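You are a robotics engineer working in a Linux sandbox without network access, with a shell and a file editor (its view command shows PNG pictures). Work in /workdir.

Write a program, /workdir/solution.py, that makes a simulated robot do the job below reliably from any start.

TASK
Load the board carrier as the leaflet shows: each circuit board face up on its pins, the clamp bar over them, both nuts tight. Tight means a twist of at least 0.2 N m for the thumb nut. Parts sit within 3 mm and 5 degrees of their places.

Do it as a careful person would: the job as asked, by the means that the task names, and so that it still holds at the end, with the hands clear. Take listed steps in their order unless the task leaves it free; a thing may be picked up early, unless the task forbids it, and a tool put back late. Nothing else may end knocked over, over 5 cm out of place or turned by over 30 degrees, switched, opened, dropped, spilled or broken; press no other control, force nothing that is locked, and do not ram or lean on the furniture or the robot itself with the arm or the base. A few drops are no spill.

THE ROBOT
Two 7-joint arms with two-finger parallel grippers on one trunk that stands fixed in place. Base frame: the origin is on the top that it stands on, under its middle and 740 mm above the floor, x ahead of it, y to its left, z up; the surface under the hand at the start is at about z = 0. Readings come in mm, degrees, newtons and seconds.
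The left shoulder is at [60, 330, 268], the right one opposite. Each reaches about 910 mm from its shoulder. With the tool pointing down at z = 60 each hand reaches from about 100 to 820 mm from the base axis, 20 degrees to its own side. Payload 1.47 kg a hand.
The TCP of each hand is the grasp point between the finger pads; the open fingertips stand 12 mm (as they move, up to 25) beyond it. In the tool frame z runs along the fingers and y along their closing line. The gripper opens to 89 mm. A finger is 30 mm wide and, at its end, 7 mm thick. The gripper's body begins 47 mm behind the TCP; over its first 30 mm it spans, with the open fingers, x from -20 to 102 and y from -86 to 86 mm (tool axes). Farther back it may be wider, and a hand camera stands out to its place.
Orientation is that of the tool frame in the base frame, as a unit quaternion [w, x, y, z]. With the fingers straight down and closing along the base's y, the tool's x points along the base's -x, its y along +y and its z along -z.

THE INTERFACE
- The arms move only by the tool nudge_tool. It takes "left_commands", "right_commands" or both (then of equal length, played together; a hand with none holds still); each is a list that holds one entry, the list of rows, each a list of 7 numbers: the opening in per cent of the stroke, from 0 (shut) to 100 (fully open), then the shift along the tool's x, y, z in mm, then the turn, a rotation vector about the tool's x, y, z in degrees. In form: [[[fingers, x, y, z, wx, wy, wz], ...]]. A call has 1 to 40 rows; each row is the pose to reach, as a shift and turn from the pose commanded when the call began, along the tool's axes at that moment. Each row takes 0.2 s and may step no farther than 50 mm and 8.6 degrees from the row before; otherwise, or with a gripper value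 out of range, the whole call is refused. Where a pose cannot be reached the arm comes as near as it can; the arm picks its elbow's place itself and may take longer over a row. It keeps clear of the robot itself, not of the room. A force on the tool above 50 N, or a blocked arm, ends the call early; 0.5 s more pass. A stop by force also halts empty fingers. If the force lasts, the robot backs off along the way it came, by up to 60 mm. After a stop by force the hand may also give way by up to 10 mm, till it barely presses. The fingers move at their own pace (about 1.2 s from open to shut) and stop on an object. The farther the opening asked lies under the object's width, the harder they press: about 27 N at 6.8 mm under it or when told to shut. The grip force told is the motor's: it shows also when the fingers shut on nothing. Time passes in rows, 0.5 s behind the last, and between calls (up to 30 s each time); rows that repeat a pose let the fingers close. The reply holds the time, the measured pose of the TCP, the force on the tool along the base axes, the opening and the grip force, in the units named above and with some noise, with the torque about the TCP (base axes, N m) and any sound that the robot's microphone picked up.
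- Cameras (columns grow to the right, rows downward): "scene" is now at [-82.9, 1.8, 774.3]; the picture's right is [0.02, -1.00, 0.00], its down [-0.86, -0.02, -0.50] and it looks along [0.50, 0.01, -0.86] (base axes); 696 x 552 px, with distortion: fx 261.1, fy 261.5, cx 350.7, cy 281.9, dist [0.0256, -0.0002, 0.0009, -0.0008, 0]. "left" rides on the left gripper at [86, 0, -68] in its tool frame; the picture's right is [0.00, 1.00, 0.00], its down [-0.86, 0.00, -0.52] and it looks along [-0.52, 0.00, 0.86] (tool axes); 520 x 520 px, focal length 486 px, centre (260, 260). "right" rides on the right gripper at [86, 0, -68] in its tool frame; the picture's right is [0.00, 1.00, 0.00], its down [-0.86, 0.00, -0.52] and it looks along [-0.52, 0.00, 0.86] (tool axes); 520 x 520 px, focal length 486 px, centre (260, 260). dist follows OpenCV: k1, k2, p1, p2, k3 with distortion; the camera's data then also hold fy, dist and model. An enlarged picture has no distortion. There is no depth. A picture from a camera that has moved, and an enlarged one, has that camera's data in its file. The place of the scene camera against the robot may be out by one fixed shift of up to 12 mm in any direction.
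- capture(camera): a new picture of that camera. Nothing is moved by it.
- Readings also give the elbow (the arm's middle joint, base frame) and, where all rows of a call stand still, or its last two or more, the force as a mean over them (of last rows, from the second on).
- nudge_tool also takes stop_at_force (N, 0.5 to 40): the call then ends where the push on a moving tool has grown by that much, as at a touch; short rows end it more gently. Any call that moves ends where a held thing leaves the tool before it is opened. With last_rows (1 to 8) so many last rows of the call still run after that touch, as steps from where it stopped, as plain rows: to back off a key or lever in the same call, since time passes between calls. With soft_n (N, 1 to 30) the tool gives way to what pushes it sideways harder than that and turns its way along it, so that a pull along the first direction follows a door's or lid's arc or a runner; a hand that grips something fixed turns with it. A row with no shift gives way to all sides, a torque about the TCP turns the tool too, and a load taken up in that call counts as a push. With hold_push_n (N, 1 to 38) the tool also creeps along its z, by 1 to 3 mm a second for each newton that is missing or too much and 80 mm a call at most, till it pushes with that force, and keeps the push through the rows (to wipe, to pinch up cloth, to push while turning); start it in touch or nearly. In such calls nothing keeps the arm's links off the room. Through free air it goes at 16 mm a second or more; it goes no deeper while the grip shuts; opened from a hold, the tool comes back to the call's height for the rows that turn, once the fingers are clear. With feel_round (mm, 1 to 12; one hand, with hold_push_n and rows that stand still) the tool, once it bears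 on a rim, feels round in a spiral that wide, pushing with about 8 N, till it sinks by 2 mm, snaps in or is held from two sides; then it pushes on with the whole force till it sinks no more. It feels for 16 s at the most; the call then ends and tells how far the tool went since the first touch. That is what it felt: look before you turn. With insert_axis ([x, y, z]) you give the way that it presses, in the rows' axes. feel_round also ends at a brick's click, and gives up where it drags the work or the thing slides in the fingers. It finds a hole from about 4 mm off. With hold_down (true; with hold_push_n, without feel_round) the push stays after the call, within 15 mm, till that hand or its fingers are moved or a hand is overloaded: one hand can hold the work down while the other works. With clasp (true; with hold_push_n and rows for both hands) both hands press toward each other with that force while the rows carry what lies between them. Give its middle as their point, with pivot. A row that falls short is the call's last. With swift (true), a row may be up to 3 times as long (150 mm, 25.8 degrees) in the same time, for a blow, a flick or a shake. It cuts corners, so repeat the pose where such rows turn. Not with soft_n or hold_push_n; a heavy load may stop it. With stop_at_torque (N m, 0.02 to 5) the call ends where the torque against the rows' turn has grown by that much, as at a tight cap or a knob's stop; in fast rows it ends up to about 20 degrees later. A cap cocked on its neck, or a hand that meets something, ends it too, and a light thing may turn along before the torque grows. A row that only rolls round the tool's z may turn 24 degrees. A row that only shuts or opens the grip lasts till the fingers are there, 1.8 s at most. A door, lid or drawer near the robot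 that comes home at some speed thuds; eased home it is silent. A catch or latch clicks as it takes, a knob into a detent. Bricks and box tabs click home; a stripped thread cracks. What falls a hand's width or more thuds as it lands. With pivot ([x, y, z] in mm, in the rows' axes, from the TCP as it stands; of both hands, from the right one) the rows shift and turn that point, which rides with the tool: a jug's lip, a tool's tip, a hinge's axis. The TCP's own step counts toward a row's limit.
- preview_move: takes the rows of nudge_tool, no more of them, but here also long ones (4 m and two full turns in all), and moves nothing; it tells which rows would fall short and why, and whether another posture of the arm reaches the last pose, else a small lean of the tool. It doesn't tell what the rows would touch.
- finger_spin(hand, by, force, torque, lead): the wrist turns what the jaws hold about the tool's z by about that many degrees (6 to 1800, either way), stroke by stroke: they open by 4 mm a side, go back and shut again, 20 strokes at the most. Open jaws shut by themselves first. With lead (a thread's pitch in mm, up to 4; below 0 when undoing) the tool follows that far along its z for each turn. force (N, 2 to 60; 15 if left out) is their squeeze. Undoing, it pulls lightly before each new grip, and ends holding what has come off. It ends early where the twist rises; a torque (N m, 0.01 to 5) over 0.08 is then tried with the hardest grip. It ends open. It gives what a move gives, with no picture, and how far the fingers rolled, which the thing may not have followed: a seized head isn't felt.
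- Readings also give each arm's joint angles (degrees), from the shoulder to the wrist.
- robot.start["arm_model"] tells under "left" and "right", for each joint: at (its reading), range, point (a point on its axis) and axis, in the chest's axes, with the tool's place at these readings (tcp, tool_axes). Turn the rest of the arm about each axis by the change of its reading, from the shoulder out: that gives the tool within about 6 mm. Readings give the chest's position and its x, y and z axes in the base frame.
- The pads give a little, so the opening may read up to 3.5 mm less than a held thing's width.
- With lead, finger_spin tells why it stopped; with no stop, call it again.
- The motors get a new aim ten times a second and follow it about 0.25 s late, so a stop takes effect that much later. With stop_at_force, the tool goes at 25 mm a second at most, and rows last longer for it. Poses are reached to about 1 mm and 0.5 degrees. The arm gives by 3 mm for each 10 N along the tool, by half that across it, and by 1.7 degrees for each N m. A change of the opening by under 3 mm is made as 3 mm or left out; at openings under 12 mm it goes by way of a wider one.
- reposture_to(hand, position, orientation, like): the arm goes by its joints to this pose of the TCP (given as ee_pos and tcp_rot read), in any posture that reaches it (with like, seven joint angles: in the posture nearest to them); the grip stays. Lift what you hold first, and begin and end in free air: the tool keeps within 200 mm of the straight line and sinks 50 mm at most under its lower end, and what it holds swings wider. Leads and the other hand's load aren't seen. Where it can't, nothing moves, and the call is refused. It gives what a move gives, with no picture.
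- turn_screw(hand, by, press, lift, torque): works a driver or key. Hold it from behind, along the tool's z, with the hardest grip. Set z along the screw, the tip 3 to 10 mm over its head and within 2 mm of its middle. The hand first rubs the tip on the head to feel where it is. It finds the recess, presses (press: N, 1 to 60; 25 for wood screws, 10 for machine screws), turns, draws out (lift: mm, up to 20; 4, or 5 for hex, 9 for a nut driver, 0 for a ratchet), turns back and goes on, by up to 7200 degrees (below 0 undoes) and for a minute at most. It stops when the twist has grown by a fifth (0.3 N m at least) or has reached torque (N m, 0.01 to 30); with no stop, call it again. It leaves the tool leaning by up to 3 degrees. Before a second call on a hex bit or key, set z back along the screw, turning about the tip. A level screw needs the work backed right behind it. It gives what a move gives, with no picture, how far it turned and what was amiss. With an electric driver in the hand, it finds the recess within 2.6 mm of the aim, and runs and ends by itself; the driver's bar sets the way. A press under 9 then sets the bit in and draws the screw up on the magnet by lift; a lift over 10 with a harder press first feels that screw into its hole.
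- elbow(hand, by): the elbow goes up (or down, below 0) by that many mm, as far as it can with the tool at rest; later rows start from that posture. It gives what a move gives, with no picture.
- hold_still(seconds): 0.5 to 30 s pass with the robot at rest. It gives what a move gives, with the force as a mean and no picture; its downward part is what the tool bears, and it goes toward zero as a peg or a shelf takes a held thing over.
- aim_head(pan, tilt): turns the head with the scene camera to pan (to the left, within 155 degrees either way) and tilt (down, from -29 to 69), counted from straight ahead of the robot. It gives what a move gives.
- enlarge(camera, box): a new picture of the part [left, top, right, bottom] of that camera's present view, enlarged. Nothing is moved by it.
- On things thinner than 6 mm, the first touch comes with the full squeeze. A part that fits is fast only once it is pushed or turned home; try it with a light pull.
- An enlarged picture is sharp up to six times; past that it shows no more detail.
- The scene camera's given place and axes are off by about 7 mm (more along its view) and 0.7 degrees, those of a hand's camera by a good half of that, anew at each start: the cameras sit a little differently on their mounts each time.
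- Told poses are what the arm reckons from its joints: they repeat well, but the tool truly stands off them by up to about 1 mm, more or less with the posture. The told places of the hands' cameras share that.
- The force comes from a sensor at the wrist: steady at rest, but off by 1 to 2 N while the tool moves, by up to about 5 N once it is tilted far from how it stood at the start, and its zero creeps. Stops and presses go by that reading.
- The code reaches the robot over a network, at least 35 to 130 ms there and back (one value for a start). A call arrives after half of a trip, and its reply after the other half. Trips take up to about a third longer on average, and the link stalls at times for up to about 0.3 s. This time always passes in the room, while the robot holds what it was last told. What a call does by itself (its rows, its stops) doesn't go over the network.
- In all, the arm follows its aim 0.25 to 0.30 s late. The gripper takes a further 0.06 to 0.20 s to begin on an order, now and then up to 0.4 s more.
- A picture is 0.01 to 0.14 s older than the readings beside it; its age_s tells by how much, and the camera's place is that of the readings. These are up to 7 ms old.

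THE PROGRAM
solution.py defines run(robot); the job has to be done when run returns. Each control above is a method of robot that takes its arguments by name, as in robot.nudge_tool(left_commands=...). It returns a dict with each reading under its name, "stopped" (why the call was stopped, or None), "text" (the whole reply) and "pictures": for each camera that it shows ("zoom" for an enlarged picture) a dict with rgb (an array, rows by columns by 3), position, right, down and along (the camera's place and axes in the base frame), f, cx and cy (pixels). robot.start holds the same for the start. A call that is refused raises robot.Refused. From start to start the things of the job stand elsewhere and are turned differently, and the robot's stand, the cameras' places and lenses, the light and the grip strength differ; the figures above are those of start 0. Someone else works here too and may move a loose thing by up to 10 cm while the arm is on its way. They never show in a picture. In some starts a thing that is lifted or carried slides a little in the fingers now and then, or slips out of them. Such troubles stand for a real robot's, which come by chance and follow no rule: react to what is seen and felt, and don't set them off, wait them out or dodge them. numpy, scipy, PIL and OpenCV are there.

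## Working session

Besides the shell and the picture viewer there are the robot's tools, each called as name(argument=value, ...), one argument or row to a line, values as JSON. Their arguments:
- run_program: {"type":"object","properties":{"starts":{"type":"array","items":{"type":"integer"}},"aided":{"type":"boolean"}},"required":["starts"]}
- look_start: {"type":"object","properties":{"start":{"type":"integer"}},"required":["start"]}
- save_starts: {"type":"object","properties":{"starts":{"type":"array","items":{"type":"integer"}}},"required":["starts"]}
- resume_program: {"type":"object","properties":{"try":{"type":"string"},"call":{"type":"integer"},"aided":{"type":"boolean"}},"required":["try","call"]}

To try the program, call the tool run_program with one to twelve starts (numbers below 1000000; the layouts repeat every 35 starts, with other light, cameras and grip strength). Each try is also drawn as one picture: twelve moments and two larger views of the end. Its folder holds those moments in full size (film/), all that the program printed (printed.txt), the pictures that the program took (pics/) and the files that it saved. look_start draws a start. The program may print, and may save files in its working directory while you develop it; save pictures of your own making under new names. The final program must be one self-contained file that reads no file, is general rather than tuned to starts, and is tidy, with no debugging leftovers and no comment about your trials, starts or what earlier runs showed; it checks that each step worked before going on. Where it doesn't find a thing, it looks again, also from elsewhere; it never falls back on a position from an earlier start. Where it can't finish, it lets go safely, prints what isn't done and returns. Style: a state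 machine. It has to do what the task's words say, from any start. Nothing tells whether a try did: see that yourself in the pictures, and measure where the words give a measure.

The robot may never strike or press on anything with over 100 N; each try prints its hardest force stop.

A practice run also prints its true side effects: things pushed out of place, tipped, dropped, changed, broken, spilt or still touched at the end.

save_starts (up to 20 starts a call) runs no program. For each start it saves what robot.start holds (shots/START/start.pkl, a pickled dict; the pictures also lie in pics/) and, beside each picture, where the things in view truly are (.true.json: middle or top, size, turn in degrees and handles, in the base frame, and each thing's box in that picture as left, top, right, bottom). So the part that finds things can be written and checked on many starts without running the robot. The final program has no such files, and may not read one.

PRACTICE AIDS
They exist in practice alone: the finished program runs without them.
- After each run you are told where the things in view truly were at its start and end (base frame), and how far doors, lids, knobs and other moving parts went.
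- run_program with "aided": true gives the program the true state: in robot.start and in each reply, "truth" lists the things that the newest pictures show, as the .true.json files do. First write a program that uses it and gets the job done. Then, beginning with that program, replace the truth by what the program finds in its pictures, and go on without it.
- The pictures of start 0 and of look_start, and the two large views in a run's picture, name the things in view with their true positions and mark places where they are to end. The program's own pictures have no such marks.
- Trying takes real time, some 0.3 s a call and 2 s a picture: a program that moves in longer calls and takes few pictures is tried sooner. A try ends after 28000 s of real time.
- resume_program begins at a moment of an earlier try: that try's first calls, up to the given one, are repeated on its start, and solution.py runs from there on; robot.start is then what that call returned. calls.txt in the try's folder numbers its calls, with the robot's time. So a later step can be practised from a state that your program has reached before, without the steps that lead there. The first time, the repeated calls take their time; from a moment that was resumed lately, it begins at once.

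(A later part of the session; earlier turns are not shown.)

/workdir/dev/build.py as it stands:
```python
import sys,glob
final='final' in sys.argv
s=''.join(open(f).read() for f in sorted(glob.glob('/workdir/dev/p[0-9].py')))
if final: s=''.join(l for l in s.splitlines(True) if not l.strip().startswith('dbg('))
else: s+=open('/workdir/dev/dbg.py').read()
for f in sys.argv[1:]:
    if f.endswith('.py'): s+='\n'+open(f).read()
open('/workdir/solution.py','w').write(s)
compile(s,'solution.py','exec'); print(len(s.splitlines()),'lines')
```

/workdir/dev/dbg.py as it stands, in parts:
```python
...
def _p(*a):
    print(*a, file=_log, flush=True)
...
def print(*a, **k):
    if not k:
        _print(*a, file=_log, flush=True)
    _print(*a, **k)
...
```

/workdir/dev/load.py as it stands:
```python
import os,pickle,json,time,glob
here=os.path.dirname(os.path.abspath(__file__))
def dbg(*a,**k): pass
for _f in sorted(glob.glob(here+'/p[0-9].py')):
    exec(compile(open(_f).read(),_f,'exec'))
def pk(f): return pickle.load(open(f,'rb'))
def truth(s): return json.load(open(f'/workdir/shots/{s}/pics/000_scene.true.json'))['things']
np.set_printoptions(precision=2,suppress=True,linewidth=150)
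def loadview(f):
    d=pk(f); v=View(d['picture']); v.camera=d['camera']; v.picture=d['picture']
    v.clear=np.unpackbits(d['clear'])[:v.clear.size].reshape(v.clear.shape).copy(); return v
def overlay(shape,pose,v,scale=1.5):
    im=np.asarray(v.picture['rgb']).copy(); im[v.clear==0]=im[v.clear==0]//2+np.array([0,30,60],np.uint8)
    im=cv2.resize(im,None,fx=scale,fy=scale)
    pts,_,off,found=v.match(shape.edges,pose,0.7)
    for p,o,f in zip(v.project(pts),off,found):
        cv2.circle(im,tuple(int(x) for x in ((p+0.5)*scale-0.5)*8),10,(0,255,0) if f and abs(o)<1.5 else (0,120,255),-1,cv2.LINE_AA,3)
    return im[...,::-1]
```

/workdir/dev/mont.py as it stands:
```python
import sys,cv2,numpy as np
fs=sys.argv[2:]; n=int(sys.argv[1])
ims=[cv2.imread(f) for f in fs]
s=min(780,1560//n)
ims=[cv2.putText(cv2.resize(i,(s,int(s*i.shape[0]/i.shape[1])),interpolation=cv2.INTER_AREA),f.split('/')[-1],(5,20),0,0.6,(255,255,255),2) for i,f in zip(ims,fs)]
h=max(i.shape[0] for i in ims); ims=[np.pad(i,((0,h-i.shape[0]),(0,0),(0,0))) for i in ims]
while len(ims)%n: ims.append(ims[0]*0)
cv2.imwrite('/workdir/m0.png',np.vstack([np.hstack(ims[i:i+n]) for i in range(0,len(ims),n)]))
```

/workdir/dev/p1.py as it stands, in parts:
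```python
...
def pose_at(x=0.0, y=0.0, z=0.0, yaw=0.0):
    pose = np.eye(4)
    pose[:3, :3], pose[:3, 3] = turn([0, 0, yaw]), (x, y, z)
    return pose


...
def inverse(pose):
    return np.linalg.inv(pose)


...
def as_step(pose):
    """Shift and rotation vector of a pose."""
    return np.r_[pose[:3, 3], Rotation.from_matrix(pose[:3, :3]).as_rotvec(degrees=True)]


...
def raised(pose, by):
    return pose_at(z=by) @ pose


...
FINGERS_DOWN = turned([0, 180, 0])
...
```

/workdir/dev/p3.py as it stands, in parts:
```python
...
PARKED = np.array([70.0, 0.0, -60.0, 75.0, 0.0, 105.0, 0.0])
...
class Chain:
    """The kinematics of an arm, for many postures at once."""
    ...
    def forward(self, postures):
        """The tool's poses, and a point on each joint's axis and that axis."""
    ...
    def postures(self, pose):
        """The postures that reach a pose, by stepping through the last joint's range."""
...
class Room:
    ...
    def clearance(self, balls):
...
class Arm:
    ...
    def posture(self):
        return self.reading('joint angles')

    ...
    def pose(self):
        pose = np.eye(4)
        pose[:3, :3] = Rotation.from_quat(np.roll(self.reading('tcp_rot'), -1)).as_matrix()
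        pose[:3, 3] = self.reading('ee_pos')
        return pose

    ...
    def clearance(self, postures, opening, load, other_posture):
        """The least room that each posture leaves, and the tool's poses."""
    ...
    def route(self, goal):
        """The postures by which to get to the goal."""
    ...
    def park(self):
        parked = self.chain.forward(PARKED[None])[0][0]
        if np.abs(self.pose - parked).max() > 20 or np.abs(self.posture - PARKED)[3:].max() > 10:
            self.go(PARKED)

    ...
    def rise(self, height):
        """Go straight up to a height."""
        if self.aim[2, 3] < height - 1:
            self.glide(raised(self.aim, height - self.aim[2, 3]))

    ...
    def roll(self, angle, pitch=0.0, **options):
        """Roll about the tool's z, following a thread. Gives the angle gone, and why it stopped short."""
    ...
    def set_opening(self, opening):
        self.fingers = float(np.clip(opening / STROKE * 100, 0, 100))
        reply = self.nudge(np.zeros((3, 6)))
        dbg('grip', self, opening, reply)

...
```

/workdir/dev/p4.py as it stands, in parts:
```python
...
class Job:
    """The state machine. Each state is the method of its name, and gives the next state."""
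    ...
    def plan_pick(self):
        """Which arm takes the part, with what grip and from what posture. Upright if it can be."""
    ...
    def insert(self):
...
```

```bash
cd /workdir; grep -v "^   \(roll\|grip\|move\)" runs/019_start6/log.txt | grep -v "review\|^   \(narrow\|large\|small\|square\|bar\|nut\) \|STATE\|fit carrier v..._scene\|^   go.*[0-9]\] $" | sed -n 5,200p| sed 's/  */ /g' | cut -c1-150
```

```text
 mount right [-2.46 -2.21 1.15 0.12 -0.21 -0.05]
 go left [228. 96. 165.] q [ 7. -45. 45. 155. 33. 64. 146.] dq 0.3 err [0.21 0.06 0.3 0.07 0.1 0. ] 
 fit carrier v009_left [262.58 34.57 11. ] yaw 146.00 tilt 0.02 score 0.99 seen 0.99
 mount left [ 0.5 5.66 -2.83 -0.08 0.14 0.13]
 scene error [-1.2 -7.85 -4.43 1.15 -0.1 -0.25]
 room 592.0 [548.32 26.17 0. 0. 0. -89.48]
 pick [(1.4, 'left', -90, 0), (2.4, 'left', 90, 0)]
 fit narrow v013_left [409.43 352.2 16.36] yaw -112.30 tilt 0.12 score 1.00 seen 1.00
 fit between v014_left [409.63 352.18 16.73] yaw -112.27 tilt 0.30 score 0.57 seen 1.00
 fit held v015_left [345.75 -37.91 82.89] yaw 145.84 tilt 2.10 score 0.66 seen 0.78
 slid [-0.19 0.38 0.53 -0.17 1.85 -0.17]
 fit carrier v015_left [262.5 34.23 10.87] yaw 145.90 tilt 0.15 score 1.00 seen 0.24
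 height 0.6196872480906919
 fit carrier v016_left [262.84 34.14 10.95] yaw 145.85 tilt 0.08 score 1.00 seen 0.26
 fit placed v016_left [329.08 -62.8 22.54] yaw 146.03 tilt 0.41 score 0.99 seen 1.00
 placed 0.98004099811017 0.4468165623459898 -0.008435765993503708
 pick [(2.6, 'left', -90, 0), (3.1, 'left', 90, 0), (4.5, 'right', 90, 0), (7.6, 'right', -90, 0)]
 fit large v017_left [ 274.29 -205.17 16.47] yaw -94.47 tilt 0.20 score 1.00 seen 1.00
 fit between v018_left [ 274.06 -205.31 16.88] yaw -94.43 tilt 0.45 score 0.83 seen 1.00
 fit held v019_left [287.68 0.46 83.32] yaw 145.82 tilt 1.41 score 0.74 seen 0.83
 slid [-0.48 -0.04 0.85 -0.18 -1.38 -0.14]
 fit carrier v019_left [262.85 34.41 10.83] yaw 145.91 tilt 0.04 score 0.82 seen 0.30
 height 0.8038557798588144
 fit carrier v020_left [262.57 34.35 11.18] yaw 145.96 tilt 0.15 score 0.89 seen 0.31
 fit placed v020_left [270.64 -23.72 22.56] yaw 145.93 tilt 0.35 score 0.99 seen 1.00
 placed 0.4924835194828121 0.35048784094974145 -0.21938472742825965
 pick [(1.9, 'left', -90, 0), (2.1, 'left', 90, 0)]
 go left [321. 389. 94.] q [ 2. -28. -17. 167. -12. 41. -26.] dq 0.3 err [-0.45 0.04 -0.06 0.17 0.18 0. ] 
 fit small v021_left [320.45 388.69 16.25] yaw -112.26 tilt 0.30 score 1.00 seen 1.00
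 fit between v022_left [320.72 388.73 16.63] yaw -112.25 tilt 0.25 score 0.46 seen 1.00
grasp: the small board on pad 3 has been moved
 pick [(2.1, 'left', 90, 0), (9.9, 'left', -90, 0)]
 go left [321. 389. 94.] q [-28. -28. 17. 167. 13. 41. 136.] dq 0.3 err [ 0.51 0.11 0.15 -0.14 -0.06 -0.2 ] 
 fit small v027_left [321.5 387.95 16.61] yaw -112.34 tilt 0.25 score 1.00 seen 1.00
 fit between v028_left [322.1 387.59 16.65] yaw -112.30 tilt 1.01 score 0.42 seen 1.00
grasp: the small board on pad 3 has been moved
 pick [(9.9, 'left', -90, 0), (10.1, 'left', 90, 0)]
approach: reposture_to was refused: it found no way there; nothing moved
 pick [(6.4, 'left', 90, 15), (6.5, 'left', -90, -15), (10.1, 'left', 90, 0), (17.9, 'left', -90, 0)]
 fit small v037_left [321.09 388.11 16.38] yaw -112.30 tilt 0.56 score 1.00 seen 1.00
 fit between v038_left [321.55 387.73 16.4 ] yaw -112.30 tilt 0.21 score 0.61 seen 1.00
 fit held v039_left [194.82 -12.93 75.31] yaw 148.63 tilt 9.60 score 0.39 seen 0.81
 slid [-0.95 -0.52 2.45 -2.67 9.24 2.81]
insert: the small board on pad 3 isn't seen in the hand
put_back: reposture_to was refused: it found no way there; nothing moved
 fit held v040_left [193.66 -12.73 74.15] yaw 145.58 tilt 0.61 score 0.62 seen 0.78
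 slid [-0.01 -0.02 1.2 -0.55 -0.56 -0.39]
 fit carrier v040_left [262.35 34.1 11.25] yaw 145.89 tilt 0.10 score 0.89 seen 0.30
 height 0.8888735810310813
 fit carrier v041_left [262.21 34.25 11.11] yaw 145.87 tilt 0.16 score 0.91 seen 0.34
 fit placed v041_left [218.01 24.17 22.44] yaw 146.39 tilt 0.16 score 1.00 seen 1.00
 placed 0.3127852774649071 0.5448006572360881 -0.26600514571543954
 pick [(3.5, 'right', 90, 0), (4.2, 'left', 90, 0), (4.4, 'left', -90, 0), (7.8, 'right', -90, 0)]
 fit square v042_right [379.07 274.23 16.91] yaw -111.89 tilt 0.22 score 0.89 seen 1.00
 fit between v043_right [379.13 274.04 16.93] yaw -111.97 tilt 0.20 score 0.79 seen 1.00
 fit held v044_right [143.07 39.74 83.93] yaw 146.25 tilt 1.84 score 0.93 seen 0.80
 slid [ 0.32 -0.63 0.93 -0.22 1.56 0.55]
 fit carrier v044_right [263.2 35.68 11.41] yaw 146.27 tilt 0.21 score 0.94 seen 0.23
 height 0.14251913024348895
 fit carrier v045_right [263.55 35.7 11.37] yaw 146.35 tilt 0.25 score 0.91 seen 0.21
 fit placed v045_right [160.82 64.47 22.89] yaw 146.16 tilt 0.29 score 0.93 seen 1.00
 placed 0.4634283409884073 0.34697033494900864 -0.07631674520688847
 pick [(2.8, 'right', -90, 0), (3.1, 'left', 90, 0), (3.6, 'left', -90, 0), (4.3, 'right', 90, 0)]
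 fit square v046_right [ 372.31 -212.28 16.81] yaw 85.86 tilt 0.50 score 1.00 seen 1.00
 fit between v047_right [ 372.71 -212.44 16.73] yaw 85.93 tilt 0.19 score 0.66 seen 1.00
 fit held v048_right [347.01 -14.61 84.2 ] yaw -32.83 tilt 0.63 score 0.48 seen 0.82
 slid [-3.45 1.46 0.51 0.57 0.67 0.61]
insert: the square board on pad 5 isn't seen in the hand
 fit held v049_right [343.85 -23.75 75.31] yaw -35.01 tilt 4.70 score 0.45 seen 0.91
 slid [-1.13 -7.65 -8.08 -4.19 2.46 -1.33]
insert: the square board on pad 5 isn't seen in the hand
 height 3.3809410382446003e-05
 pick [(3.1, 'left', 90, 0), (3.6, 'left', -90, 0), (4.6, 'right', 90, 0), (10.8, 'right', -90, 0)]
 fit square v054_left [ 370.31 -212.55 16.47] yaw 85.92 tilt 0.60 score 1.00 seen 1.00
 fit between v055_left [ 369.88 -212.34 16.64] yaw 85.99 tilt 0.18 score 0.85 seen 1.00
 fit held v056_left [382.35 30.65 83.64] yaw -34.12 tilt 2.00 score 0.88 seen 0.80
 slid [ 0.14 -0.04 0.97 -0.64 1.91 -0.23]
 fit carrier v056_left [262.52 34.62 11.09] yaw 145.93 tilt 0.07 score 0.97 seen 0.25
 height 0.6634510985181024
 fit carrier v057_left [262.65 34.37 11.19] yaw 146.02 tilt 0.14 score 0.98 seen 0.22
 fit placed v057_left [365.34 5.56 22.64] yaw -34.03 tilt 0.21 score 1.00 seen 1.00
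 placed 0.5859847607039581 0.22012890115477066 -0.15285966175217425
 pick [(2.9, 'left', 90, 0), (5.4, 'left', -90, 0)]
 fit narrow v058_left [ 267.96 -288.68 16.45] yaw 85.47 tilt 0.35 score 1.00 seen 1.00
 fit between v059_left [ 267.78 -288.9 16.88] yaw 85.55 tilt 0.32 score 0.70 seen 1.00
 fit held v060_left [329.68 78.23 83.74] yaw -33.88 tilt 0.67 score 0.85 seen 0.78
 slid [ 0.24 -0.23 1.09 0.17 0.41 0.01]
 fit carrier v060_left [262.63 34.43 11.39] yaw 146.05 tilt 0.17 score 0.89 seen 0.26
 height 0.354153211655877
 fit carrier v061_left [262.66 34.29 11.92] yaw 145.97 tilt 0.28 score 0.94 seen 0.29
 fit placed v061_left [313.17 53.75 22.52] yaw -33.89 tilt 0.31 score 0.99 seen 1.00
 placed 1.0816091167238684 0.33755786737500143 -1.0067444663354053
 pick [(3.1, 'right', -90, 0), (6.3, 'right', 90, 0), (7.8, 'left', 90, 0), (7.9, 'left', -90, 0)]
 fit missed v062_right [290.21 310.19 17.03] yaw 68.09 tilt 0.07 score 0.74 seen 1.00
approach: the large board on pad 7 isn't where it was
 fit large v067_left [289.85 310.65 17.26] yaw 67.73 tilt 1.39 score 1.00 seen 1.00
 pick [(6.3, 'right', 90, 0), (7.7, 'left', 90, 0), (7.8, 'left', -90, 0), (11.1, 'right', -90, 0)]
 fit missed v068_right [290.2 311.21 17.08] yaw 68.09 tilt 0.13 score 0.74 seen 1.00
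approach: the large board on pad 7 isn't where it was
 fit large v073_left [289.62 310.88 16.75] yaw 67.90 tilt 0.96 score 1.00 seen 1.00
 pick [(7.8, 'left', 90, 0), (7.9, 'left', -90, 0), (11.1, 'right', -90, 0), (14.3, 'right', 90, 0)]
approach: reposture_to was refused: it found no way there; nothing moved
 go left [250. 242. 210.] q [ 21. -57. 3. 162. 3. 75. -98.] dq 1.0 err [ 0.09 -0.35 0.3 0. 0.01 -0.1 ] 
 fit large v078_left [289.66 310.68 17.41] yaw 67.71 tilt 1.35 score 1.00 seen 1.00
 pick [(7.9, 'left', -90, 0), (11.1, 'right', -90, 0), (14.3, 'right', 90, 0), (15.7, 'left', 90, 0)]
approach: reposture_to was refused: it found no way there; nothing moved
 fit large v083_left [289.9 311.04 16.93] yaw 67.90 tilt 1.14 score 1.00 seen 1.00
 pick [(6.4, 'left', 90, -15), (6.4, 'left', -90, 15), (7.0, 'right', -90, 15), (10.5, 'right', 90, 15)]
 fit large v084_left [289.29 310.71 16.57] yaw 67.69 tilt 0.20 score 0.85 seen 1.00
 fit between v085_left [289.16 310.7 16.78] yaw 67.74 tilt 0.19 score 0.49 seen 1.00
grasp: the large board on pad 7 has been moved
 fit large v090_left [289.74 311.32 15.99] yaw 68.00 tilt 0.96 score 1.00 seen 1.00
 pick [(6.4, 'left', -90, 15), (7.0, 'right', -90, 15), (10.6, 'right', 90, 15), (11.1, 'right', -90, 0)]
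 fit large v091_left [289.57 310.01 16.97] yaw 67.70 tilt 0.28 score 0.91 seen 1.00
 fit between v092_left [289.75 310.01 16.45] yaw 67.72 tilt 0.34 score 0.61 seen 1.00
 fit held v093_left [230.53 55.27 73.41] yaw -33.62 tilt 2.01 score 0.94 seen 0.85
 slid [ 0.04 -0.16 0.24 -0.23 1.77 0.33]
 fit carrier v093_left [262.01 33.96 11.61] yaw 145.79 tilt 0.20 score 0.94 seen 0.31
 height -0.4818281810613776
 fit carrier v094_left [261.93 34. 11.05] yaw 145.79 tilt 0.10 score 0.87 seen 0.28
 fit placed v094_left [254.43 92.08 22.56] yaw -34.09 tilt 0.38 score 1.00 seen 1.00
 placed 0.2547573750466181 0.3995210600369084 -0.09772455863540586
 pick [(3.9, 'right', 90, 0), (4.4, 'right', -90, 0), (6.0, 'left', -90, 0), (6.5, 'left', 90, 0)]
 fit small v095_right [ 364.99 -295.34 16.82] yaw 85.82 tilt 0.34 score 0.99 seen 1.00
 fit between v096_right [ 364.94 -295.36 16.55] yaw 85.79 tilt 0.23 score 0.85 seen 1.00
 go right [359. -72. 102.] q [ -1. 2. 47. 137. -16. 48. -60.] dq 8.6 err [ 0.74 -0.38 -0.71 -0.13 -0.02 -0. ] 
 fit held v097_right [205.05 148.73 84.33] yaw -35.13 tilt 2.62 score 0.47 seen 0.80
 slid [-2.08 -0.42 1.6 -0.76 -2.64 -1. ]
insert: the small board on pad 8 isn't seen in the hand
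 fit held v098_right [205.43 148.48 84.02] yaw -35.24 tilt 2.79 score 0.47 seen 0.82
 slid [-2.29 -0.5 1.99 -0.95 -2.76 -1.11]
insert: the small board on pad 8 isn't seen in the hand
 go right [ 335. -293. 94.] q [ 11. -25. -4. 166. -3. 39. 14.] dq 0.3 err [ 0.27 0.36 -0.22 0.11 -0.12 0. ] 
 height 0.00067183420452821
 pick [(4.1, 'right', -90, 0), (6.3, 'left', -90, 0), (6.7, 'left', 90, 0), (11.6, 'right', 90, 0)]
 go right [ 365. -296. 94.] q [ 57. -29. -54. 158. -34. 44. -144.] dq 0.9 err [-0.04 -0.11 -0.22 -0.01 -0.08 -0.1 ] 
 fit small v103_right [ 365.83 -295.73 16.87] yaw 85.86 tilt 0.33 score 0.96 seen 1.00
 fit between v104_right [ 366.24 -295.63 16.74] yaw 85.83 tilt 0.15 score 0.70 seen 1.00
 fit held v105_right [174.09 97.96 82.56] yaw -33.64 tilt 2.14 score 0.98 seen 0.76
 slid [-0.15 0.04 0.08 -1.06 2.1 0.04]
 fit carrier v105_right [263.49 35.25 12.04] yaw 145.92 tilt 0.16 score 0.88 seen 0.28
 height -0.9737223331241722
 fit carrier v106_right [263.59 34.66 11.29] yaw 145.97 tilt 0.23 score 0.94 seen 0.28
 fit placed v106_right [191.58 123.37 23. ] yaw -33.99 tilt 0.36 score 0.93 seen 1.00
 placed 0.3984211965639612 0.36547514850494944 0.10335420519561822
 go right [ 493. -254. 478.] q [ 70. 0. -60. 75. 0. 105. 0.] dq 16.7 err [-0.21 -0.73 -0.25 0.01 -0.12 -0.2 ] 
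 pick [(3.0, 'right', 0, 0), (3.2, 'right', 180, 0), (4.2, 'left', 180, 0), (6.1, 'left', 0, 0)]
 fit bar v111_right [489.38 -77.99 10.22] yaw 87.20 tilt 0.38 score 0.97 seen 0.60
 fit between v112_right [489.84 -78.01 11.61] yaw 87.21 tilt 0.16 score 1.00 seen 0.31
 fit held v113_right [237.63 51.9 95.8 ] yaw 145.96 tilt 0.27 score 0.97 seen 0.18
 slid [ 0. -0.67 1.08 0. 0.27 0.06]
 fit carrier v113_right [263.85 35.37 10.87] yaw 146.31 tilt 0.06 score 0.89 seen 0.17
 height 3.7333306395917205
insert: the clamp bar doesn't go down
 fit held v114_right [239.03 52.29 95.04] yaw 146.53 tilt 0.17 score 1.00 seen 0.18
 slid [-0. -0.03 0.24 -0. 0.05 0.1 ]
 fit carrier v114_right [263.97 35.37 10.98] yaw 146.33 tilt 0.07 score 0.89 seen 0.18
 height 3.7584497438674944
insert: the clamp bar doesn't go down
 height 1.3230926889256356
 pick [(3.2, 'right', 180, 0), (4.2, 'left', 180, 0), (6.0, 'left', 0, 0), (11.0, 'right', 0, 0)]
 fit bar v119_right [489.46 -78.31 10.39] yaw 87.05 tilt 0.39 score 0.99 seen 0.59
 fit between v120_right [488.78 -78.28 11.25] yaw 87.03 tilt 0.15 score 1.00 seen 0.31
 fit held v121_right [287.3 17.82 96.65] yaw 146.19 tilt 0.33 score 0.90 seen 0.19
 slid [ 0. 0.1 1.66 0. -0.06 0.19]
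 fit carrier v121_right [263.44 34.24 11.53] yaw 146.31 tilt 0.05 score 0.86 seen 0.19
 height -1.0842068624783465
 fit carrier v122_right [264.09 33.94 11.46] yaw 146.30 tilt 0.08 score 0.54 seen 0.58
verify: the carrier isn't where it was
 pick [(2.2, 'left', 0, 0), (9.5, 'right', 0, 0), (9.6, 'right', 180, 0), (10.1, 'left', 180, 0)]
 fit bar v127_left [262.19 35.12 33.45] yaw 145.89 tilt 0.19 score 0.90 seen 0.51
 fit carrier v127_left [261.79 34.89 10.88] yaw 146.05 tilt 0.07 score 0.43 seen 0.38
approach: the carrier isn't where it was
 fit bar v132_left [262.63 35. 33.74] yaw 145.75 tilt 0.57 score 0.96 seen 0.99
 pick [(9.8, 'right', 0, 0), (9.9, 'right', 180, 0), (10.7, 'left', 180, 0), (12.1, 'left', 0, 0)]
 fit missed v133_right [262.68 35.47 32.82] yaw 146.21 tilt 0.16 score 0.88 seen 0.59
approach: the clamp bar isn't where it was
 fit bar v138_left [262.35 35.25 34.01] yaw 145.70 tilt 0.46 score 0.96 seen 1.00
 pick [(9.9, 'right', 180, 0), (10.7, 'left', 180, 0), (12.1, 'left', 0, 0), (17.8, 'right', 0, 0)]
 fit bar v139_right [264.2 35.21 33.27] yaw 146.22 tilt 0.07 score 0.93 seen 0.59
 fit carrier v139_right [263.98 35.02 12.01] yaw 146.13 tilt 0.21 score 0.54 seen 0.52
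approach: the carrier isn't where it was
 pick [(6.1, 'right', 180, 15), (6.3, 'right', 0, 15), (7.1, 'right', 0, -15), (7.1, 'right', 180, -15)]
 fit bar v144_right [263.2 35.56 33. ] yaw 146.22 tilt 0.75 score 0.93 seen 0.56
 fit carrier v144_right [263.75 34.97 11.16] yaw 146.16 tilt 0.18 score 0.50 seen 0.48
approach: the carrier isn't where it was
 pick [(6.3, 'right', 0, 15), (6.8, 'right', 0, -15), (7.4, 'right', 180, -15), (8.5, 'left', 0, 15)]
 fit bar v149_right [263.32 35.2 32.23] yaw 146.20 tilt 0.04 score 0.92 seen 0.50
 fit carrier v149_right [263.16 34.85 10.6 ] yaw 146.38 tilt 0.12 score 0.51 seen 0.39
approach: the carrier isn't where it was
 go right [ 493. -254. 478.] q [ 70. 0. -60. 75. 0. 105. 0.] dq 64.7 err [ 0.21 0.35 0.05 0.01 -0.12 -0.2 ] 
Not done: the clamp bar isn't in place; the first nut isn't in place; the second nut isn't in place
```

```bash
cd /workdir; R=runs/019_start6; python dev/mont.py 3 $R/v022_left_between.jpg $R/v048_right_held.jpg $R/v062_right_missed.jpg $R/v113_right_carrier.jpg $R/v122_right_carrier.jpg $R/v133_right_missed.jpg; grep -n -B3 "refused" $R/log.txt | cut -c1-200
```

```text
151-STATE APPROACH small board on pad 3 t=144 call 95
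152-   pick [(9.9, 'left', -90, 0), (10.1, 'left', 90, 0)]
153-   grip 52 -> 51.6 0.0 F [ 0.  -0.3  0.2] 
154:approach: reposture_to was refused: it found no way there; nothing moved
--
189-STATE RECOVER small board on pad 3 t=182 call 114
190-   move [189.8 -18.  110. ] err [ 0.2  -0.07 -0.1  -0.07 -0.23  0.07] F [-0.9  0.  -0.5] o 33.9  
191-STATE PUT_BACK small board on pad 3 t=183 call 115
192:put_back: reposture_to was refused: it found no way there; nothing moved
--
421-STATE APPROACH large board on pad 7 t=368 call 242
422-   pick [(7.8, 'left', 90, 0), (7.9, 'left', -90, 0), (11.1, 'right', -90, 0), (14.3, 'right', 90, 0)]
423-   grip 68 -> 67.6 0.1 F [ 0.4  0.7 -0.2] 
424:approach: reposture_to was refused: it found no way there; nothing moved
--
446-STATE APPROACH large board on pad 7 t=383 call 252
447-   pick [(7.9, 'left', -90, 0), (11.1, 'right', -90, 0), (14.3, 'right', 90, 0), (15.7, 'left', 90, 0)]
448-   grip 68 -> 67.6 0.1 F [ 0.1  0.5 -0.3] 
449:approach: reposture_to was refused: it found no way there; nothing moved
```

View /workdir/m0.png

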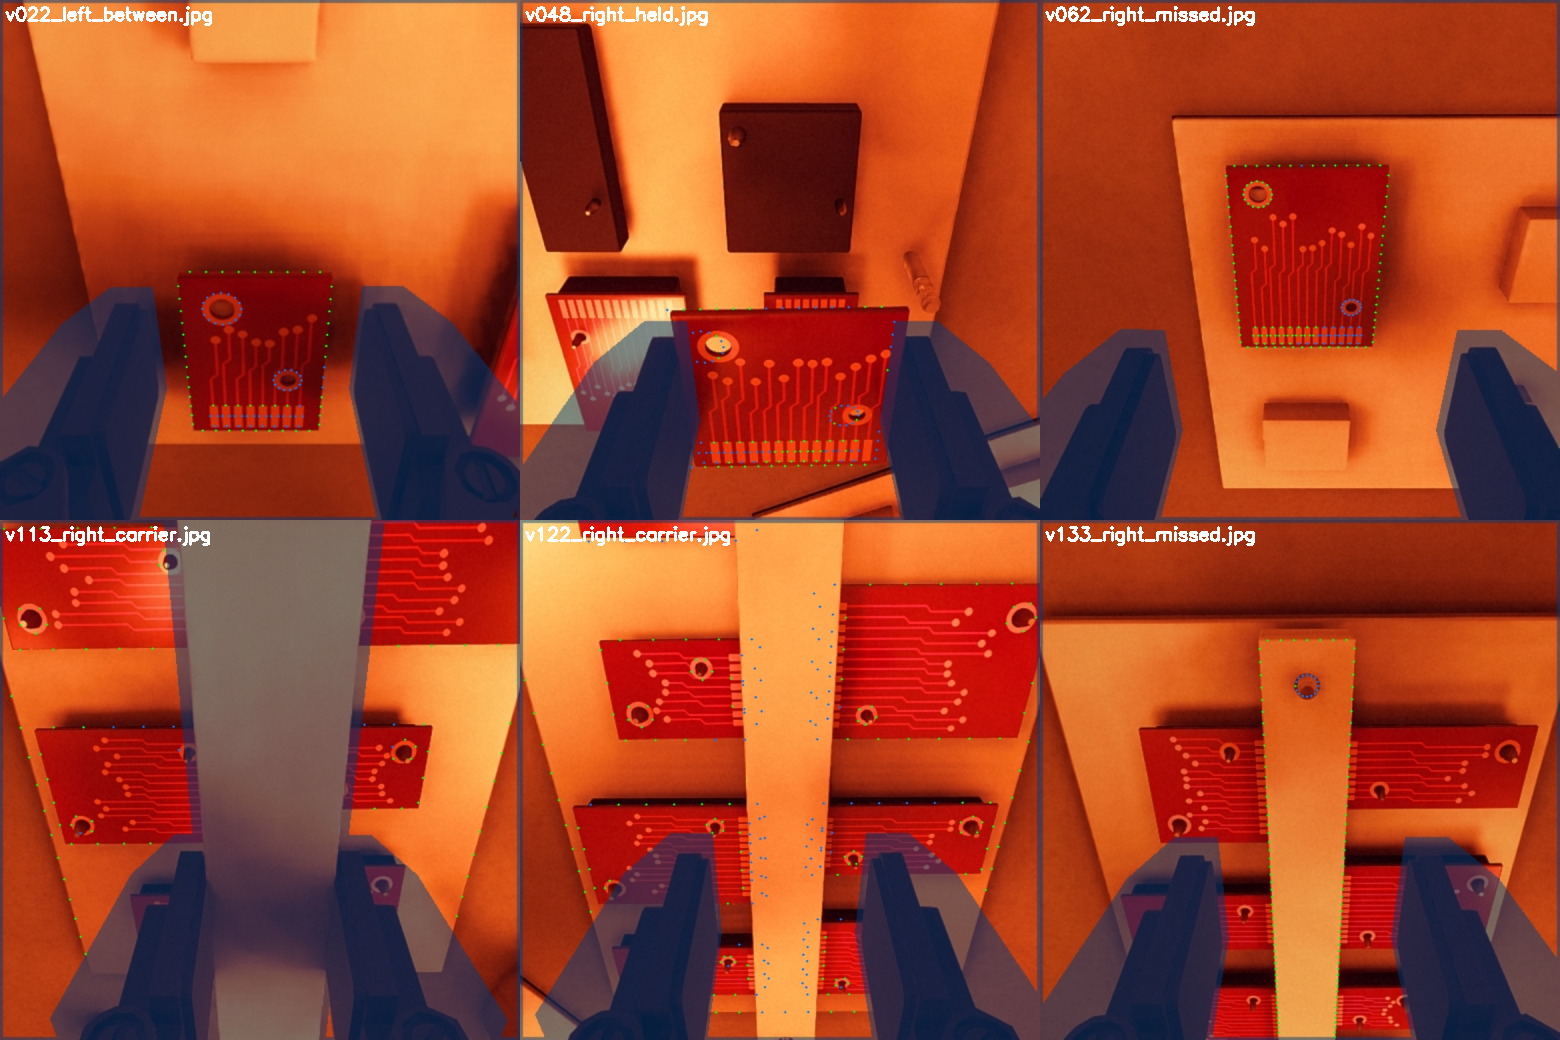

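```bash
cd /workdir; R=runs/019_start6; grep -n -B4 "bar doesn't go down" $R/log.txt | cut -c1-220; grep -n -B3 -A3 "height 1.48" runs/019_start37/log.txt | cut -c1-200; sed -n 176,198p $R/log.txt | cut -c1-170; grep "refused\|reposture" $R/calls.txt | sed -n 1,3p | cut -c1-300
cat > /tmp/a.py <<'EOF'
import sys; sys.path.insert(0,'/workdir/dev')
from load import *
st=pk('/workdir/shots/6/start.pkl')
ch=Chain(st['arm_model']['left'],np.array(st['chest position']))
def dev(a,b):
    P=ch.forward(np.linspace(a,b,40))[0][:,:3,3]; d=P[-1]-P[0]; t=np.clip((P-P[0])@d/(d@d),0,1)
    return np.linalg.norm(P-P[0]-np.outer(t,d),axis=1).max().round(), P[:,2].min().round(), min(P[0,2],P[-1,2]).round()
print(dev(PARKED,np.array([2,-28,-17,167,-12,41,-26.])))
print(dev(PARKED,np.array([-28,-28,17,167,13,41,136.])))
EOF
python /tmp/a.py
```

```text
656-   fit carrier v113_right [263.85  35.37  10.87] yaw 146.31 tilt 0.06 score 0.89 seen 0.17
657-   move [263.5  34.8  71.4] err [-0.17 -0.72  0.23 -0.04  0.   -0.12] F [-0.6 -0.2 -2. ] o 28.1  
658-   move [263.5  34.8  46.5] err [ 0.13 -0.02  6.23 -0.04  0.   -0.12] F [-1.3 -1.1  1.1] o 28.1 stopped in row 16 (right hand): the force on the tool changed by as mu 
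659-   height 3.7333306395917205
660:insert: the clamp bar doesn't go down
--
669-   fit carrier v114_right [263.97  35.37  10.98] yaw 146.33 tilt 0.07 score 0.89 seen 0.18
670-   move [263.6  34.8  71.2] err [-0.08 -0.18 -0.14 -0.04  0.06 -0.21] F [-0.5 -0.3 -1.7] o 28.1  
671-   move [263.6  34.8  46.3] err [-0.08  0.02  6.26 -0.04  0.06 -0.31] F [-1.3 -0.8  0.8] o 28.1 stopped in row 16 (right hand): the force on the tool changed by as mu 
672-   height 3.7584497438674944
673:insert: the clamp bar doesn't go down
493-   fit carrier v075_right [292.38  -9.3   11.19] yaw -92.07 tilt 0.06 score 0.93 seen 0.17
494-   move [292.4  -9.2  71.1] err [ 0.18 -0.24 -0.41 -0.   -0.08 -0.19] F [-0.3  0.  -1.4] o 27.9  
495-   move [292.4  -9.2  46.2] err [ 0.18 -0.64  3.99  0.07 -0.33 -0.19] F [-0.3 -0.2 -1.3] o 27.9 stopped in row 17 (right hand): the force on the tool changed by as mu 
496:   height 1.4863410752561705
497-   grip 37 -> 37.6 0.0 F [-0.2 -0.2  0.2] 
498-   move [292.4  -8.9 110.2] err [-0.23 -0.29  0.2  -0.01 -0.24 -0.11] F [-0.4 -0.1  0.1] o 37.6  
499-STATE VERIFY clamp bar t=443 call 302
   move [327.  385.7  34. ] err [ 0.12 -0.19  0.37 -0.04  0.12 -0.21] F [-0.2  0.   0. ] o 51.6  
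   fit between v038_left [321.55 387.73  16.4 ] yaw -112.30 tilt 0.21 score 0.61 seen 1.00
   grip 25 -> 33.9 23.1 F [-0.2  0.1  0. ] 
   move [327.  385.7  46. ] err [ 0.12 -0.29  0.17 -0.17  0.03 -0.23] F [-0.3  0.   0.2] o 33.9  
   move [338.5 381.   92.4] err [-0.17 -0.18 -0.19 -0.04  0.12 -0.21] F [0.  0.1 0.1] o 33.9  
STATE CARRY small board on pad 3 t=176 call 110
   go left [342. 100. 151.] q [121.  18. -82. 125.   8.  75. 140.] dq 0.3 err [ 1.32  1.36  0.47  0.05 -0.06 -0.13] 
   go left [190. -18.  91.] q [126.   3. -51. 139. -12.  50. 140.] dq 3.5 err [ 0.13  0.29 -0.07 -0.03 -0.07  0.17] 
   move [189.8 -18.   90.7] err [ 0.3  -0.17  0.21 -0.07 -0.23  0.07] F [-0.5  0.2 -0.2] o 33.9  
STATE INSERT small board on pad 3 t=182 call 113
   fit held v039_left [194.82 -12.93  75.31] yaw 148.63 tilt 9.60 score 0.39 seen 0.81
   slid [-0.95 -0.52  2.45 -2.67  9.24  2.81]
insert: the small board on pad 3 isn't seen in the hand
STATE RECOVER small board on pad 3 t=182 call 114
   move [189.8 -18.  110. ] err [ 0.2  -0.07 -0.1  -0.07 -0.23  0.07] F [-0.9  0.  -0.5] o 33.9  
STATE PUT_BACK small board on pad 3 t=183 call 115
put_back: reposture_to was refused: it found no way there; nothing moved
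STATE RECOVER small board on pad 3 t=183 call 115
STATE CARRY small board on pad 3 t=183 call 115
   go left [190. -18.  91.] q [126.   3. -51. 139. -12.  50. 140.] dq 4.3 err [ 0.13  0.43 -0.18 -0.07 -0.23  0.07] 
   move [189.8 -18.   90.7] err [ 0.2  -0.07  0.31 -0.07 -0.23  0.07] F [-0.5 -0.1 -0.3] o 33.9  
STATE INSERT small board on pad 3 t=185 call 117
   fit held v040_left [193.66 -12.73  74.15] yaw 145.58 tilt 0.61 score 0.62 seen 0.78
1 3.8 s reposture_to
2 7.2 s reposture_to
8 13.5 s reposture_to
(np.float64(77.0), np.float64(92.0), np.float64(92.0))
(np.float64(54.0), np.float64(92.0), np.float64(92.0))
```

```bash
cd /workdir; cat > dev/off.py <<'EOF'
import sys; sys.path.insert(0,'/workdir/dev')
import load
from load import *
import __main__
for _k in ('Part','Room','Sighting','Plan'): setattr(__main__,_k,getattr(load,_k))
class Fake:
    class Refused(Exception): pass
def restore(run,call,start=0,q=None):
    d=pk(f'/workdir/runs/{run}/job{call:03d}.pkl')
    f=Fake(); f.start=dict(pk(f'/workdir/shots/{start}/start.pkl'))
    job=Job(f); job.rig.room.__dict__.update(d.pop('room'))
    for s,m in d.pop('model').items(): job.rig.arms[s].chain.__dict__.update(m)
    for s,m in d.pop('arms').items(): job.rig.arms[s].__dict__.update(m)
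    for p,x in zip(job.parts,d.pop('parts')): p.__dict__.update(x)
    i=d.pop('part'); job.part=None if i is None else job.parts[i]
    a=d.pop('arm'); job.arm=a and job.rig.arms[a]
    r=d.pop('readings',None)
    d.pop('state'); job.__dict__.update(d)
    if r: job.rig.readings=r
    else:
        for s,arm in job.rig.arms.items():
            qq=(q or {}).get(s,PARKED); pose=arm.chain.forward(np.array([qq],float))[0][0]
            f.start[s+'_joint angles']=list(qq); f.start[s+'_ee_pos']=list(pose[:3,3]); f.start[s+'_tcp_rot']=list(np.roll(Rotation.from_matrix(pose[:3,:3]).as_quat(),1)); f.start[s+'_opening']=arm.fingers*.89
    return job
EOF
cat > /tmp/a.py <<'EOF'
import sys; sys.path.insert(0,'/workdir/dev')
from off import *
for call in (95,242,252):
    job=restore('019_start6',call)
    way,plan=job.plan_pick(); arm=job.rig.arms[way[0]]
    print(way,plan.posture); r=arm.route(plan.posture); print(np.array(r))
    path=np.linspace(arm.posture,r[0],12); room,tools=arm.clearance(path,52,arm.load,PARKED); print(room, tools[:,2,3], np.linalg.norm(tools[:,:2,3]-arm.base[:2,3],axis=1))
EOF
python /tmp/a.py; grep "go " runs/019_start6/log.txt | awk '{print}' | grep "16[0-9]\." | cut -c1-90 | head -20
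```

```text
('left', -90, 0) [  1.89 -28.44 -17.02 167.02 -12.24  40.99 -26.  ]
[[  1.89 -28.44 -17.02 167.02 -12.24  40.99 -26.  ]]
[132.39 118.01 105.2   94.32  85.72  79.67  76.41  76.12  78.94  84.92  89.32  94.31] [477.72 438.63 399.54 361.09 323.68 287.54 252.71 219.13 186.63 155.05 124.21  94.04] [439.19 444.61 444.66 439.65 430.02 416.23 398.75 377.99 354.3  327.94 299.06 267.73]
('left', 90, 0) [-40.87 -55.94  55.03 170.35  50.37  61.8  -54.  ]
[[-40.87 -55.94  55.03 170.35  50.37  61.8  -54.  ]]
[132.39 110.42  93.8   84.16  82.88  90.99 109.1  137.23 167.72 150.01 113.64  76.84] [477.72 450.45 433.92 423.01 411.54 393.58 364.73 323.04 269.57 208.4  146.31  91.96] [439.19 429.86 414.37 396.08 378.02 362.67 350.9  340.82 327.89 306.66 273.55 230.17]
('left', -90, 0) [-40.66 -55.87  54.71 170.33  50.06  61.78 126.  ]
[[-40.66 -55.87  54.71 170.33  50.06  61.78 126.  ]]
[132.39 110.44  93.81  84.14  82.79  90.79 108.76 136.72 154.12 124.92  87.96  47.86] [477.72 450.4  433.76 422.74 411.2  393.24 364.5  323.01 269.77 208.84 146.93  92.62] [439.19 429.88 414.41 396.12 378.03 362.61 350.73 340.54 327.55 306.37 273.41 230.22]
   go right [208. -29. 165.] q [ 122.  -37.  -54.  147.  -34.   61. -148.] dq 3.0 err [-0.
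   go right [208.  92. 165.] q [-14.   1.  85. 128.  -2.  52. -48.] dq 8.5 err [-0.52 -0.0
   go right [308.  55. 165.] q [ 88.   2. -31. 125.   2.  53.  36.] dq 19.9 err [ 0.5   0.
   go right [230. -38. 165.] q [ 17. -28.  41. 148.  22.  56. 142.] dq 0.5 err [-0.16  0.1
   go left [198.  59. 165.] q [  73.  -29.  -10.  155.   -6.   54. -132.] dq 0.6 err [ 0.3
   go left [251. -34. 165.] q [ 60.  -7.   3. 135.   0.  51. -38.] dq 2.2 err [-0.05 -0.19
   go left [329.  59. 165.] q [ 58. -12. -13. 141.  -4.  51.  68.] dq 2.7 err [ 0.23  0.15
   go left [228.  96. 165.] q [  7. -45.  45. 155.  33.  64. 146.] dq 0.3 err [0.21 0.06 0
   go left [321. 389.  94.] q [  2. -28. -17. 167. -12.  41. -26.] dq 0.3 err [-0.45  0.04
   go left [321. 389.  94.] q [-28. -28.  17. 167.  13.  41. 136.] dq 0.3 err [ 0.51  0.11
   go left [256. 238. 210.] q [ 22. -55.   3. 161.   2.  74. -92.] dq 1.1 err [-0.35  0.18
   go left [250. 242. 210.] q [ 21. -57.   3. 162.   3.  75. -98.] dq 1.0 err [ 0.09 -0.35
   go right [ 365. -296.   94.] q [ 24. -19. -19. 160. -10.  39.  18.] dq 1.4 err [-0.3   
   go right [ 335. -293.   94.] q [ 11. -25.  -4. 166.  -3.  39.  14.] dq 0.3 err [ 0.27  
```

```bash
cd /workdir; cat > dev/x6.py <<'EOF'
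def run(robot):
    job,state=restore(robot); rig=job.rig; arm=job.arm
    arm.rise(140); arm.park()
    def to(q):
        pose=arm.chain.forward(q[None])[0][0]
        try:
            rig.call('reposture_to',hand=arm.side,position=pose[:3,3].tolist(),like=q.tolist(),orientation=np.roll(Rotation.from_matrix(pose[:3,:3]).as_quat(),1).tolist())
            return 'ok '+str(arm.posture.round())
        except Setback as e: return 'REFUSED'
    def near(r,z,a,yaw,j5):
        pose=pose_at(60+r*np.cos(np.radians(a)),330+r*np.sin(np.radians(a)),z,yaw)@FINGERS_DOWN
        Q=arm.chain.postures(pose)
        if not len(Q): return None
        Q=Q[np.abs(Q[:,0]-20)<100]
        return Q[np.abs(Q[:,4]-j5).argmin()] if len(Q) else None
    for j5 in (0,35):
      for r in (280,268,255,240,225,210):
        q=near(r,130,-10,160,j5)
        if q is None: _p(r,'none'); continue
        to(PARKED); a=to(q); b=''
        if a=='REFUSED':
            q0=near(r+60,130,-10,160,j5); b=to(q0)+' then '+to(q)
            pose=arm.chain.forward(q[None])[0][0]
            b+=' | '+robot.preview_move(left_commands=[[[60,*map(float,as_step(inverse(arm.pose)@pose))]]])['text'][:150]
        _p(r,q.round(),a,b)
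EOF
python dev/build.py dev/_resume.py dev/x6.py
```

```text
1571 lines
```

resume_program(
  try="runs/016_start37",
  call=54,
)

```text
start 37: the program ran to its end; ended at 149 s after 26 calls; force stops 0; side effects: none; picture: runs/020_start37/film.png
truly, at the start (base frame, mm): board carrier middle [292.0, -9.0, 20.0], turned -92.0 degrees; narrow circuit board middle [332.0, 302.0, 16.0], turned -90.0 degrees; large circuit board middle [186.0, -331.0, 16.0], turned -59.0 degrees; small circuit board middle [236.0, 302.0, 16.0], turned -90.0 degrees; square circuit board middle [332.0, 218.0, 16.0], turned -90.0 degrees; square circuit board middle [269.0, -282.0, 16.0], turned 121.0 degrees; narrow circuit board middle [229.0, -403.0, 16.0], turned 121.0 degrees; large circuit board middle [236.0, 218.0, 16.0], turned 90.0 degrees; small circuit board middle [312.0, -354.0, 16.0], turned 121.0 degrees; clamp bar middle [472.0, -96.0, 6.0], turned 89.0 degrees; thumb nut middle [348.0, 413.0, 9.0], turned 153.0 degrees; thumb nut middle [441.0, -294.0, 9.0], turned 113.0 degrees; leaflet middle [615.0, -39.0, 133.0], turned -91.0 degrees; board rest middle [284.0, 260.0, 8.0], turned -90.0 degrees; board rest middle [249.0, -343.0, 8.0], turned -59.0 degrees
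truly, at the end (base frame, mm): board carrier middle [292.0, -9.0, 20.0], turned -92.0 degrees; narrow circuit board middle [340.0, 98.0, 22.0], turned -92.0 degrees; large circuit board middle [186.0, -331.0, 16.0], turned -59.0 degrees; small circuit board middle [236.0, 302.0, 16.0], turned -90.0 degrees; square circuit board middle [332.0, 218.0, 16.0], turned -90.0 degrees; square circuit board middle [269.0, -282.0, 16.0], turned 121.0 degrees; narrow circuit board middle [229.0, -403.0, 16.0], turned 121.0 degrees; large circuit board middle [236.0, 218.0, 16.0], turned 90.0 degrees; small circuit board middle [312.0, -354.0, 16.0], turned 121.0 degrees; clamp bar middle [472.0, -96.0, 6.0], turned 89.0 degrees; thumb nut middle [441.0, -294.0, 9.0], turned 113.0 degrees; board rest middle [284.0, 260.0, 8.0], turned -90.0 degrees
```

```bash
cd /workdir; cat runs/020*/log.txt | cut -c1-330 | sed 's/  */ /g'
```

```text
 move [ 187.3 -331.7 140. ] err [-0.07 -0.26 -4.2 -0.06 -0.02 -0.02] F [0.2 0.4 0.1] o 67.6 ['left hand out of reach, approached as far as the arm can: row 3 (row 3: the arm would meet the other arm; short by 4.0 mm and 0.0 degrees)']
 go left [493. 254. 478.] q [ 70. 0. -60. 75. 0. 105. 0.] dq 6.5 err [-0.01 0.09 0.05 0.03 0.35 -0.12] 
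280 [ 10. -30. -0. 162. -0. 48. -10.] ok [ 10. -30. -0. 162. 0. 48. -10.] 
268 [ 10. -34. -0. 164. -0. 49. -10.] ok [ 10. -34. 0. 164. 0. 49. -10.] 
255 [ 10. -37. -0. 166. -0. 51. -10.] ok [ 10. -37. -0. 166. 0. 51. -10.] 
240 [ 10. -42. -0. 169. -0. 53. -10.] ok [ 10. -42. 0. 169. 0. 53. -10.] 
225 [ 10. -47. -0. 171. -0. 55. -10.] ok [ 10. -47. 0. 171. -0. 55. -10.] 
210 [ -7. -54. 19. 173. 18. 61. -24.] ok [ -6. -54. 18. 173. 17. 60. -23.] 
280 [-35. -42. 47. 160. 35. 57. -38.] ok [-33. -41. 45. 160. 34. 56. -37.] 
268 [-33. -45. 45. 162. 35. 58. -38.] ok [-30. -43. 42. 162. 33. 57. -36.] 
255 [-30. -48. 43. 164. 35. 60. -38.] ok [-28. -46. 40. 165. 33. 59. -36.] 
240 [-28. -52. 40. 167. 35. 62. -38.] ok [-30. -53. 42. 166. 37. 63. -40.] 
225 [-25. -56. 39. 169. 35. 65. -38.] ok [-26. -56. 39. 169. 35. 65. -38.] 
210 [-24. -61. 37. 171. 35. 68. -38.] ok [-21. -60. 35. 172. 33. 66. -36.] 
```

```bash
cd /workdir; R=runs/019_start6; ls $R | grep -v "^v[0-9]\|^job"; awk 'NR<155 && /go /' $R/log.txt | tail -6 | cut -c1-110; echo; awk 'NR<450 && /go |refused/' $R/log.txt | tail -12 | cut -c1-110
```

```text
calls.txt
film
film.png
log.txt
pics
printed.txt
solution.py
   go left [ 275. -205.   93.] q [ 63.  29.   6. 101.  -4.  50.  66.] dq 0.5 err [ 0.12  0.47  0.18  0.24 -0.2
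   go left [287.   1.  97.] q [ 87.  -1. -32. 142.  -1.  39. -68.] dq 9.2 err [-0.09  0.05  0.13 -0.04 -0.03  
   go left [321. 389.  94.] q [  2. -28. -17. 167. -12.  41. -26.] dq 0.3 err [-0.45  0.04 -0.06  0.17  0.18  
   go left [493. 254. 478.] q [ 70.   0. -60.  75.   0. 105.   0.] dq 6.2 err [ 0.02  0.28  0.02  0.1  -0.12 -
   go left [321. 389.  94.] q [-28. -28.  17. 167.  13.  41. 136.] dq 0.3 err [ 0.51  0.11  0.15 -0.14 -0.06 -
   go left [493. 254. 478.] q [ 70.   0. -60.  75.   0. 105.   0.] dq 11.5 err [-0.13  0.01 -0.58  0.24  0.1  

   go right [ 493. -254.  478.] q [ 70.   0. -60.  75.   0. 105.   0.] dq 16.0 err [-0.59 -0.29  0.95 -0.01  0
   go left [256. 238. 210.] q [ 22. -55.   3. 161.   2.  74. -92.] dq 1.1 err [-0.35  0.18  0.7   0.22 -0.12  
   go left [493. 254. 478.] q [ 70.   0. -60.  75.   0. 105.   0.] dq 8.5 err [ 0.81  0.15 -0.08 -0.13 -0.1  -
   go right [451.  36. 290.] q [ 70.  11. -25.  95.  -5.  74.  50.] dq 0.3 err [-0.2  -0.28  0.62  0.   -0.02 
   go right [290. 311.  92.] q [71. 51. -1. 64.  1. 65. 92.] dq 0.1 err [-0.39 -0.2  -0.14  0.11 -0.01 -0.01] 
   go right [444.  39. 299.] q [ 78.  10. -32.  96.  -7.  73.  52.] dq 3.3 err [-0.06  0.48  0.2   0.21 -0.03 
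   go right [ 493. -254.  478.] q [ 70.   0. -60.  75.   0. 105.   0.] dq 19.9 err [ 0.09  0.44  0.05  0.24 -0
   go left [283. 231. 210.] q [ 26. -47.  -1. 158.  -1.  69. -70.] dq 0.5 err [-0.2  -0.08  0.2   0.15 -0.16  
approach: reposture_to was refused: it found no way there; nothing moved
   go left [493. 254. 478.] q [ 70.   0. -60.  75.   0. 105.   0.] dq 8.4 err [ 0.15 -0.14 -0.58 -0.01 -0.11 -
   go left [250. 242. 210.] q [ 21. -57.   3. 162.   3.  75. -98.] dq 1.0 err [ 0.09 -0.35  0.3   0.    0.01 -
approach: reposture_to was refused: it found no way there; nothing moved
```

```bash
cd /workdir; cat > dev/x6.py <<'EOF'
def run(robot):
    job,state=restore(robot); rig=job.rig; arm=job.arm
    arm.rise(130); arm.park(); arm.set_opening(52)
    def to(q):
        q=np.array(q,float)
        pose=arm.chain.forward(q[None])[0][0]
        try:
            t=rig.readings['clock']
            rig.call('reposture_to',hand=arm.side,position=pose[:3,3].tolist(),like=q.tolist(),orientation=np.roll(Rotation.from_matrix(pose[:3,:3]).as_quat(),1).tolist())
            return 'ok '+str(arm.posture.round())+' %.1fs'%(rig.readings['clock']-t)
        except Setback as e: return 'REFUSED'
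    def up(q,dz):
        pose=raised(arm.chain.forward(np.array([q],float))[0][0],dz); Q=arm.chain.postures(pose)
        return Q[np.abs(Q-q).sum(1).argmin()]
    for q in ([1.89,-28.44,-17.02,167.02,-12.24,40.99,-26],[-40.87,-55.94,55.03,170.35,50.37,61.8,-54],[-40.66,-55.87,54.71,170.33,50.06,61.78,126]):
        for start in (PARKED,[26,-47,-1,158,-1,69,-70]):
            a=to(start); b=to(q); _p(q,'from',a,'->',b)
            if b=='REFUSED':
                for dz in (10,20,40,60):
                    c=to(up(q,dz)); _p('    up',dz,c)
                    if c!='REFUSED':
                        pose=arm.chain.forward(np.array([q],float))[0][0]
                        _p('    preview',robot.preview_move(left_commands=[[[60,0,0,z,0,0,0] for z in range(5,dz+65,5)]])['text'][:250])
                        _p('    then',to(q)); break
    arm.rise(130)
EOF
python dev/build.py dev/_resume.py dev/x6.py
```

```text
1571 lines
```

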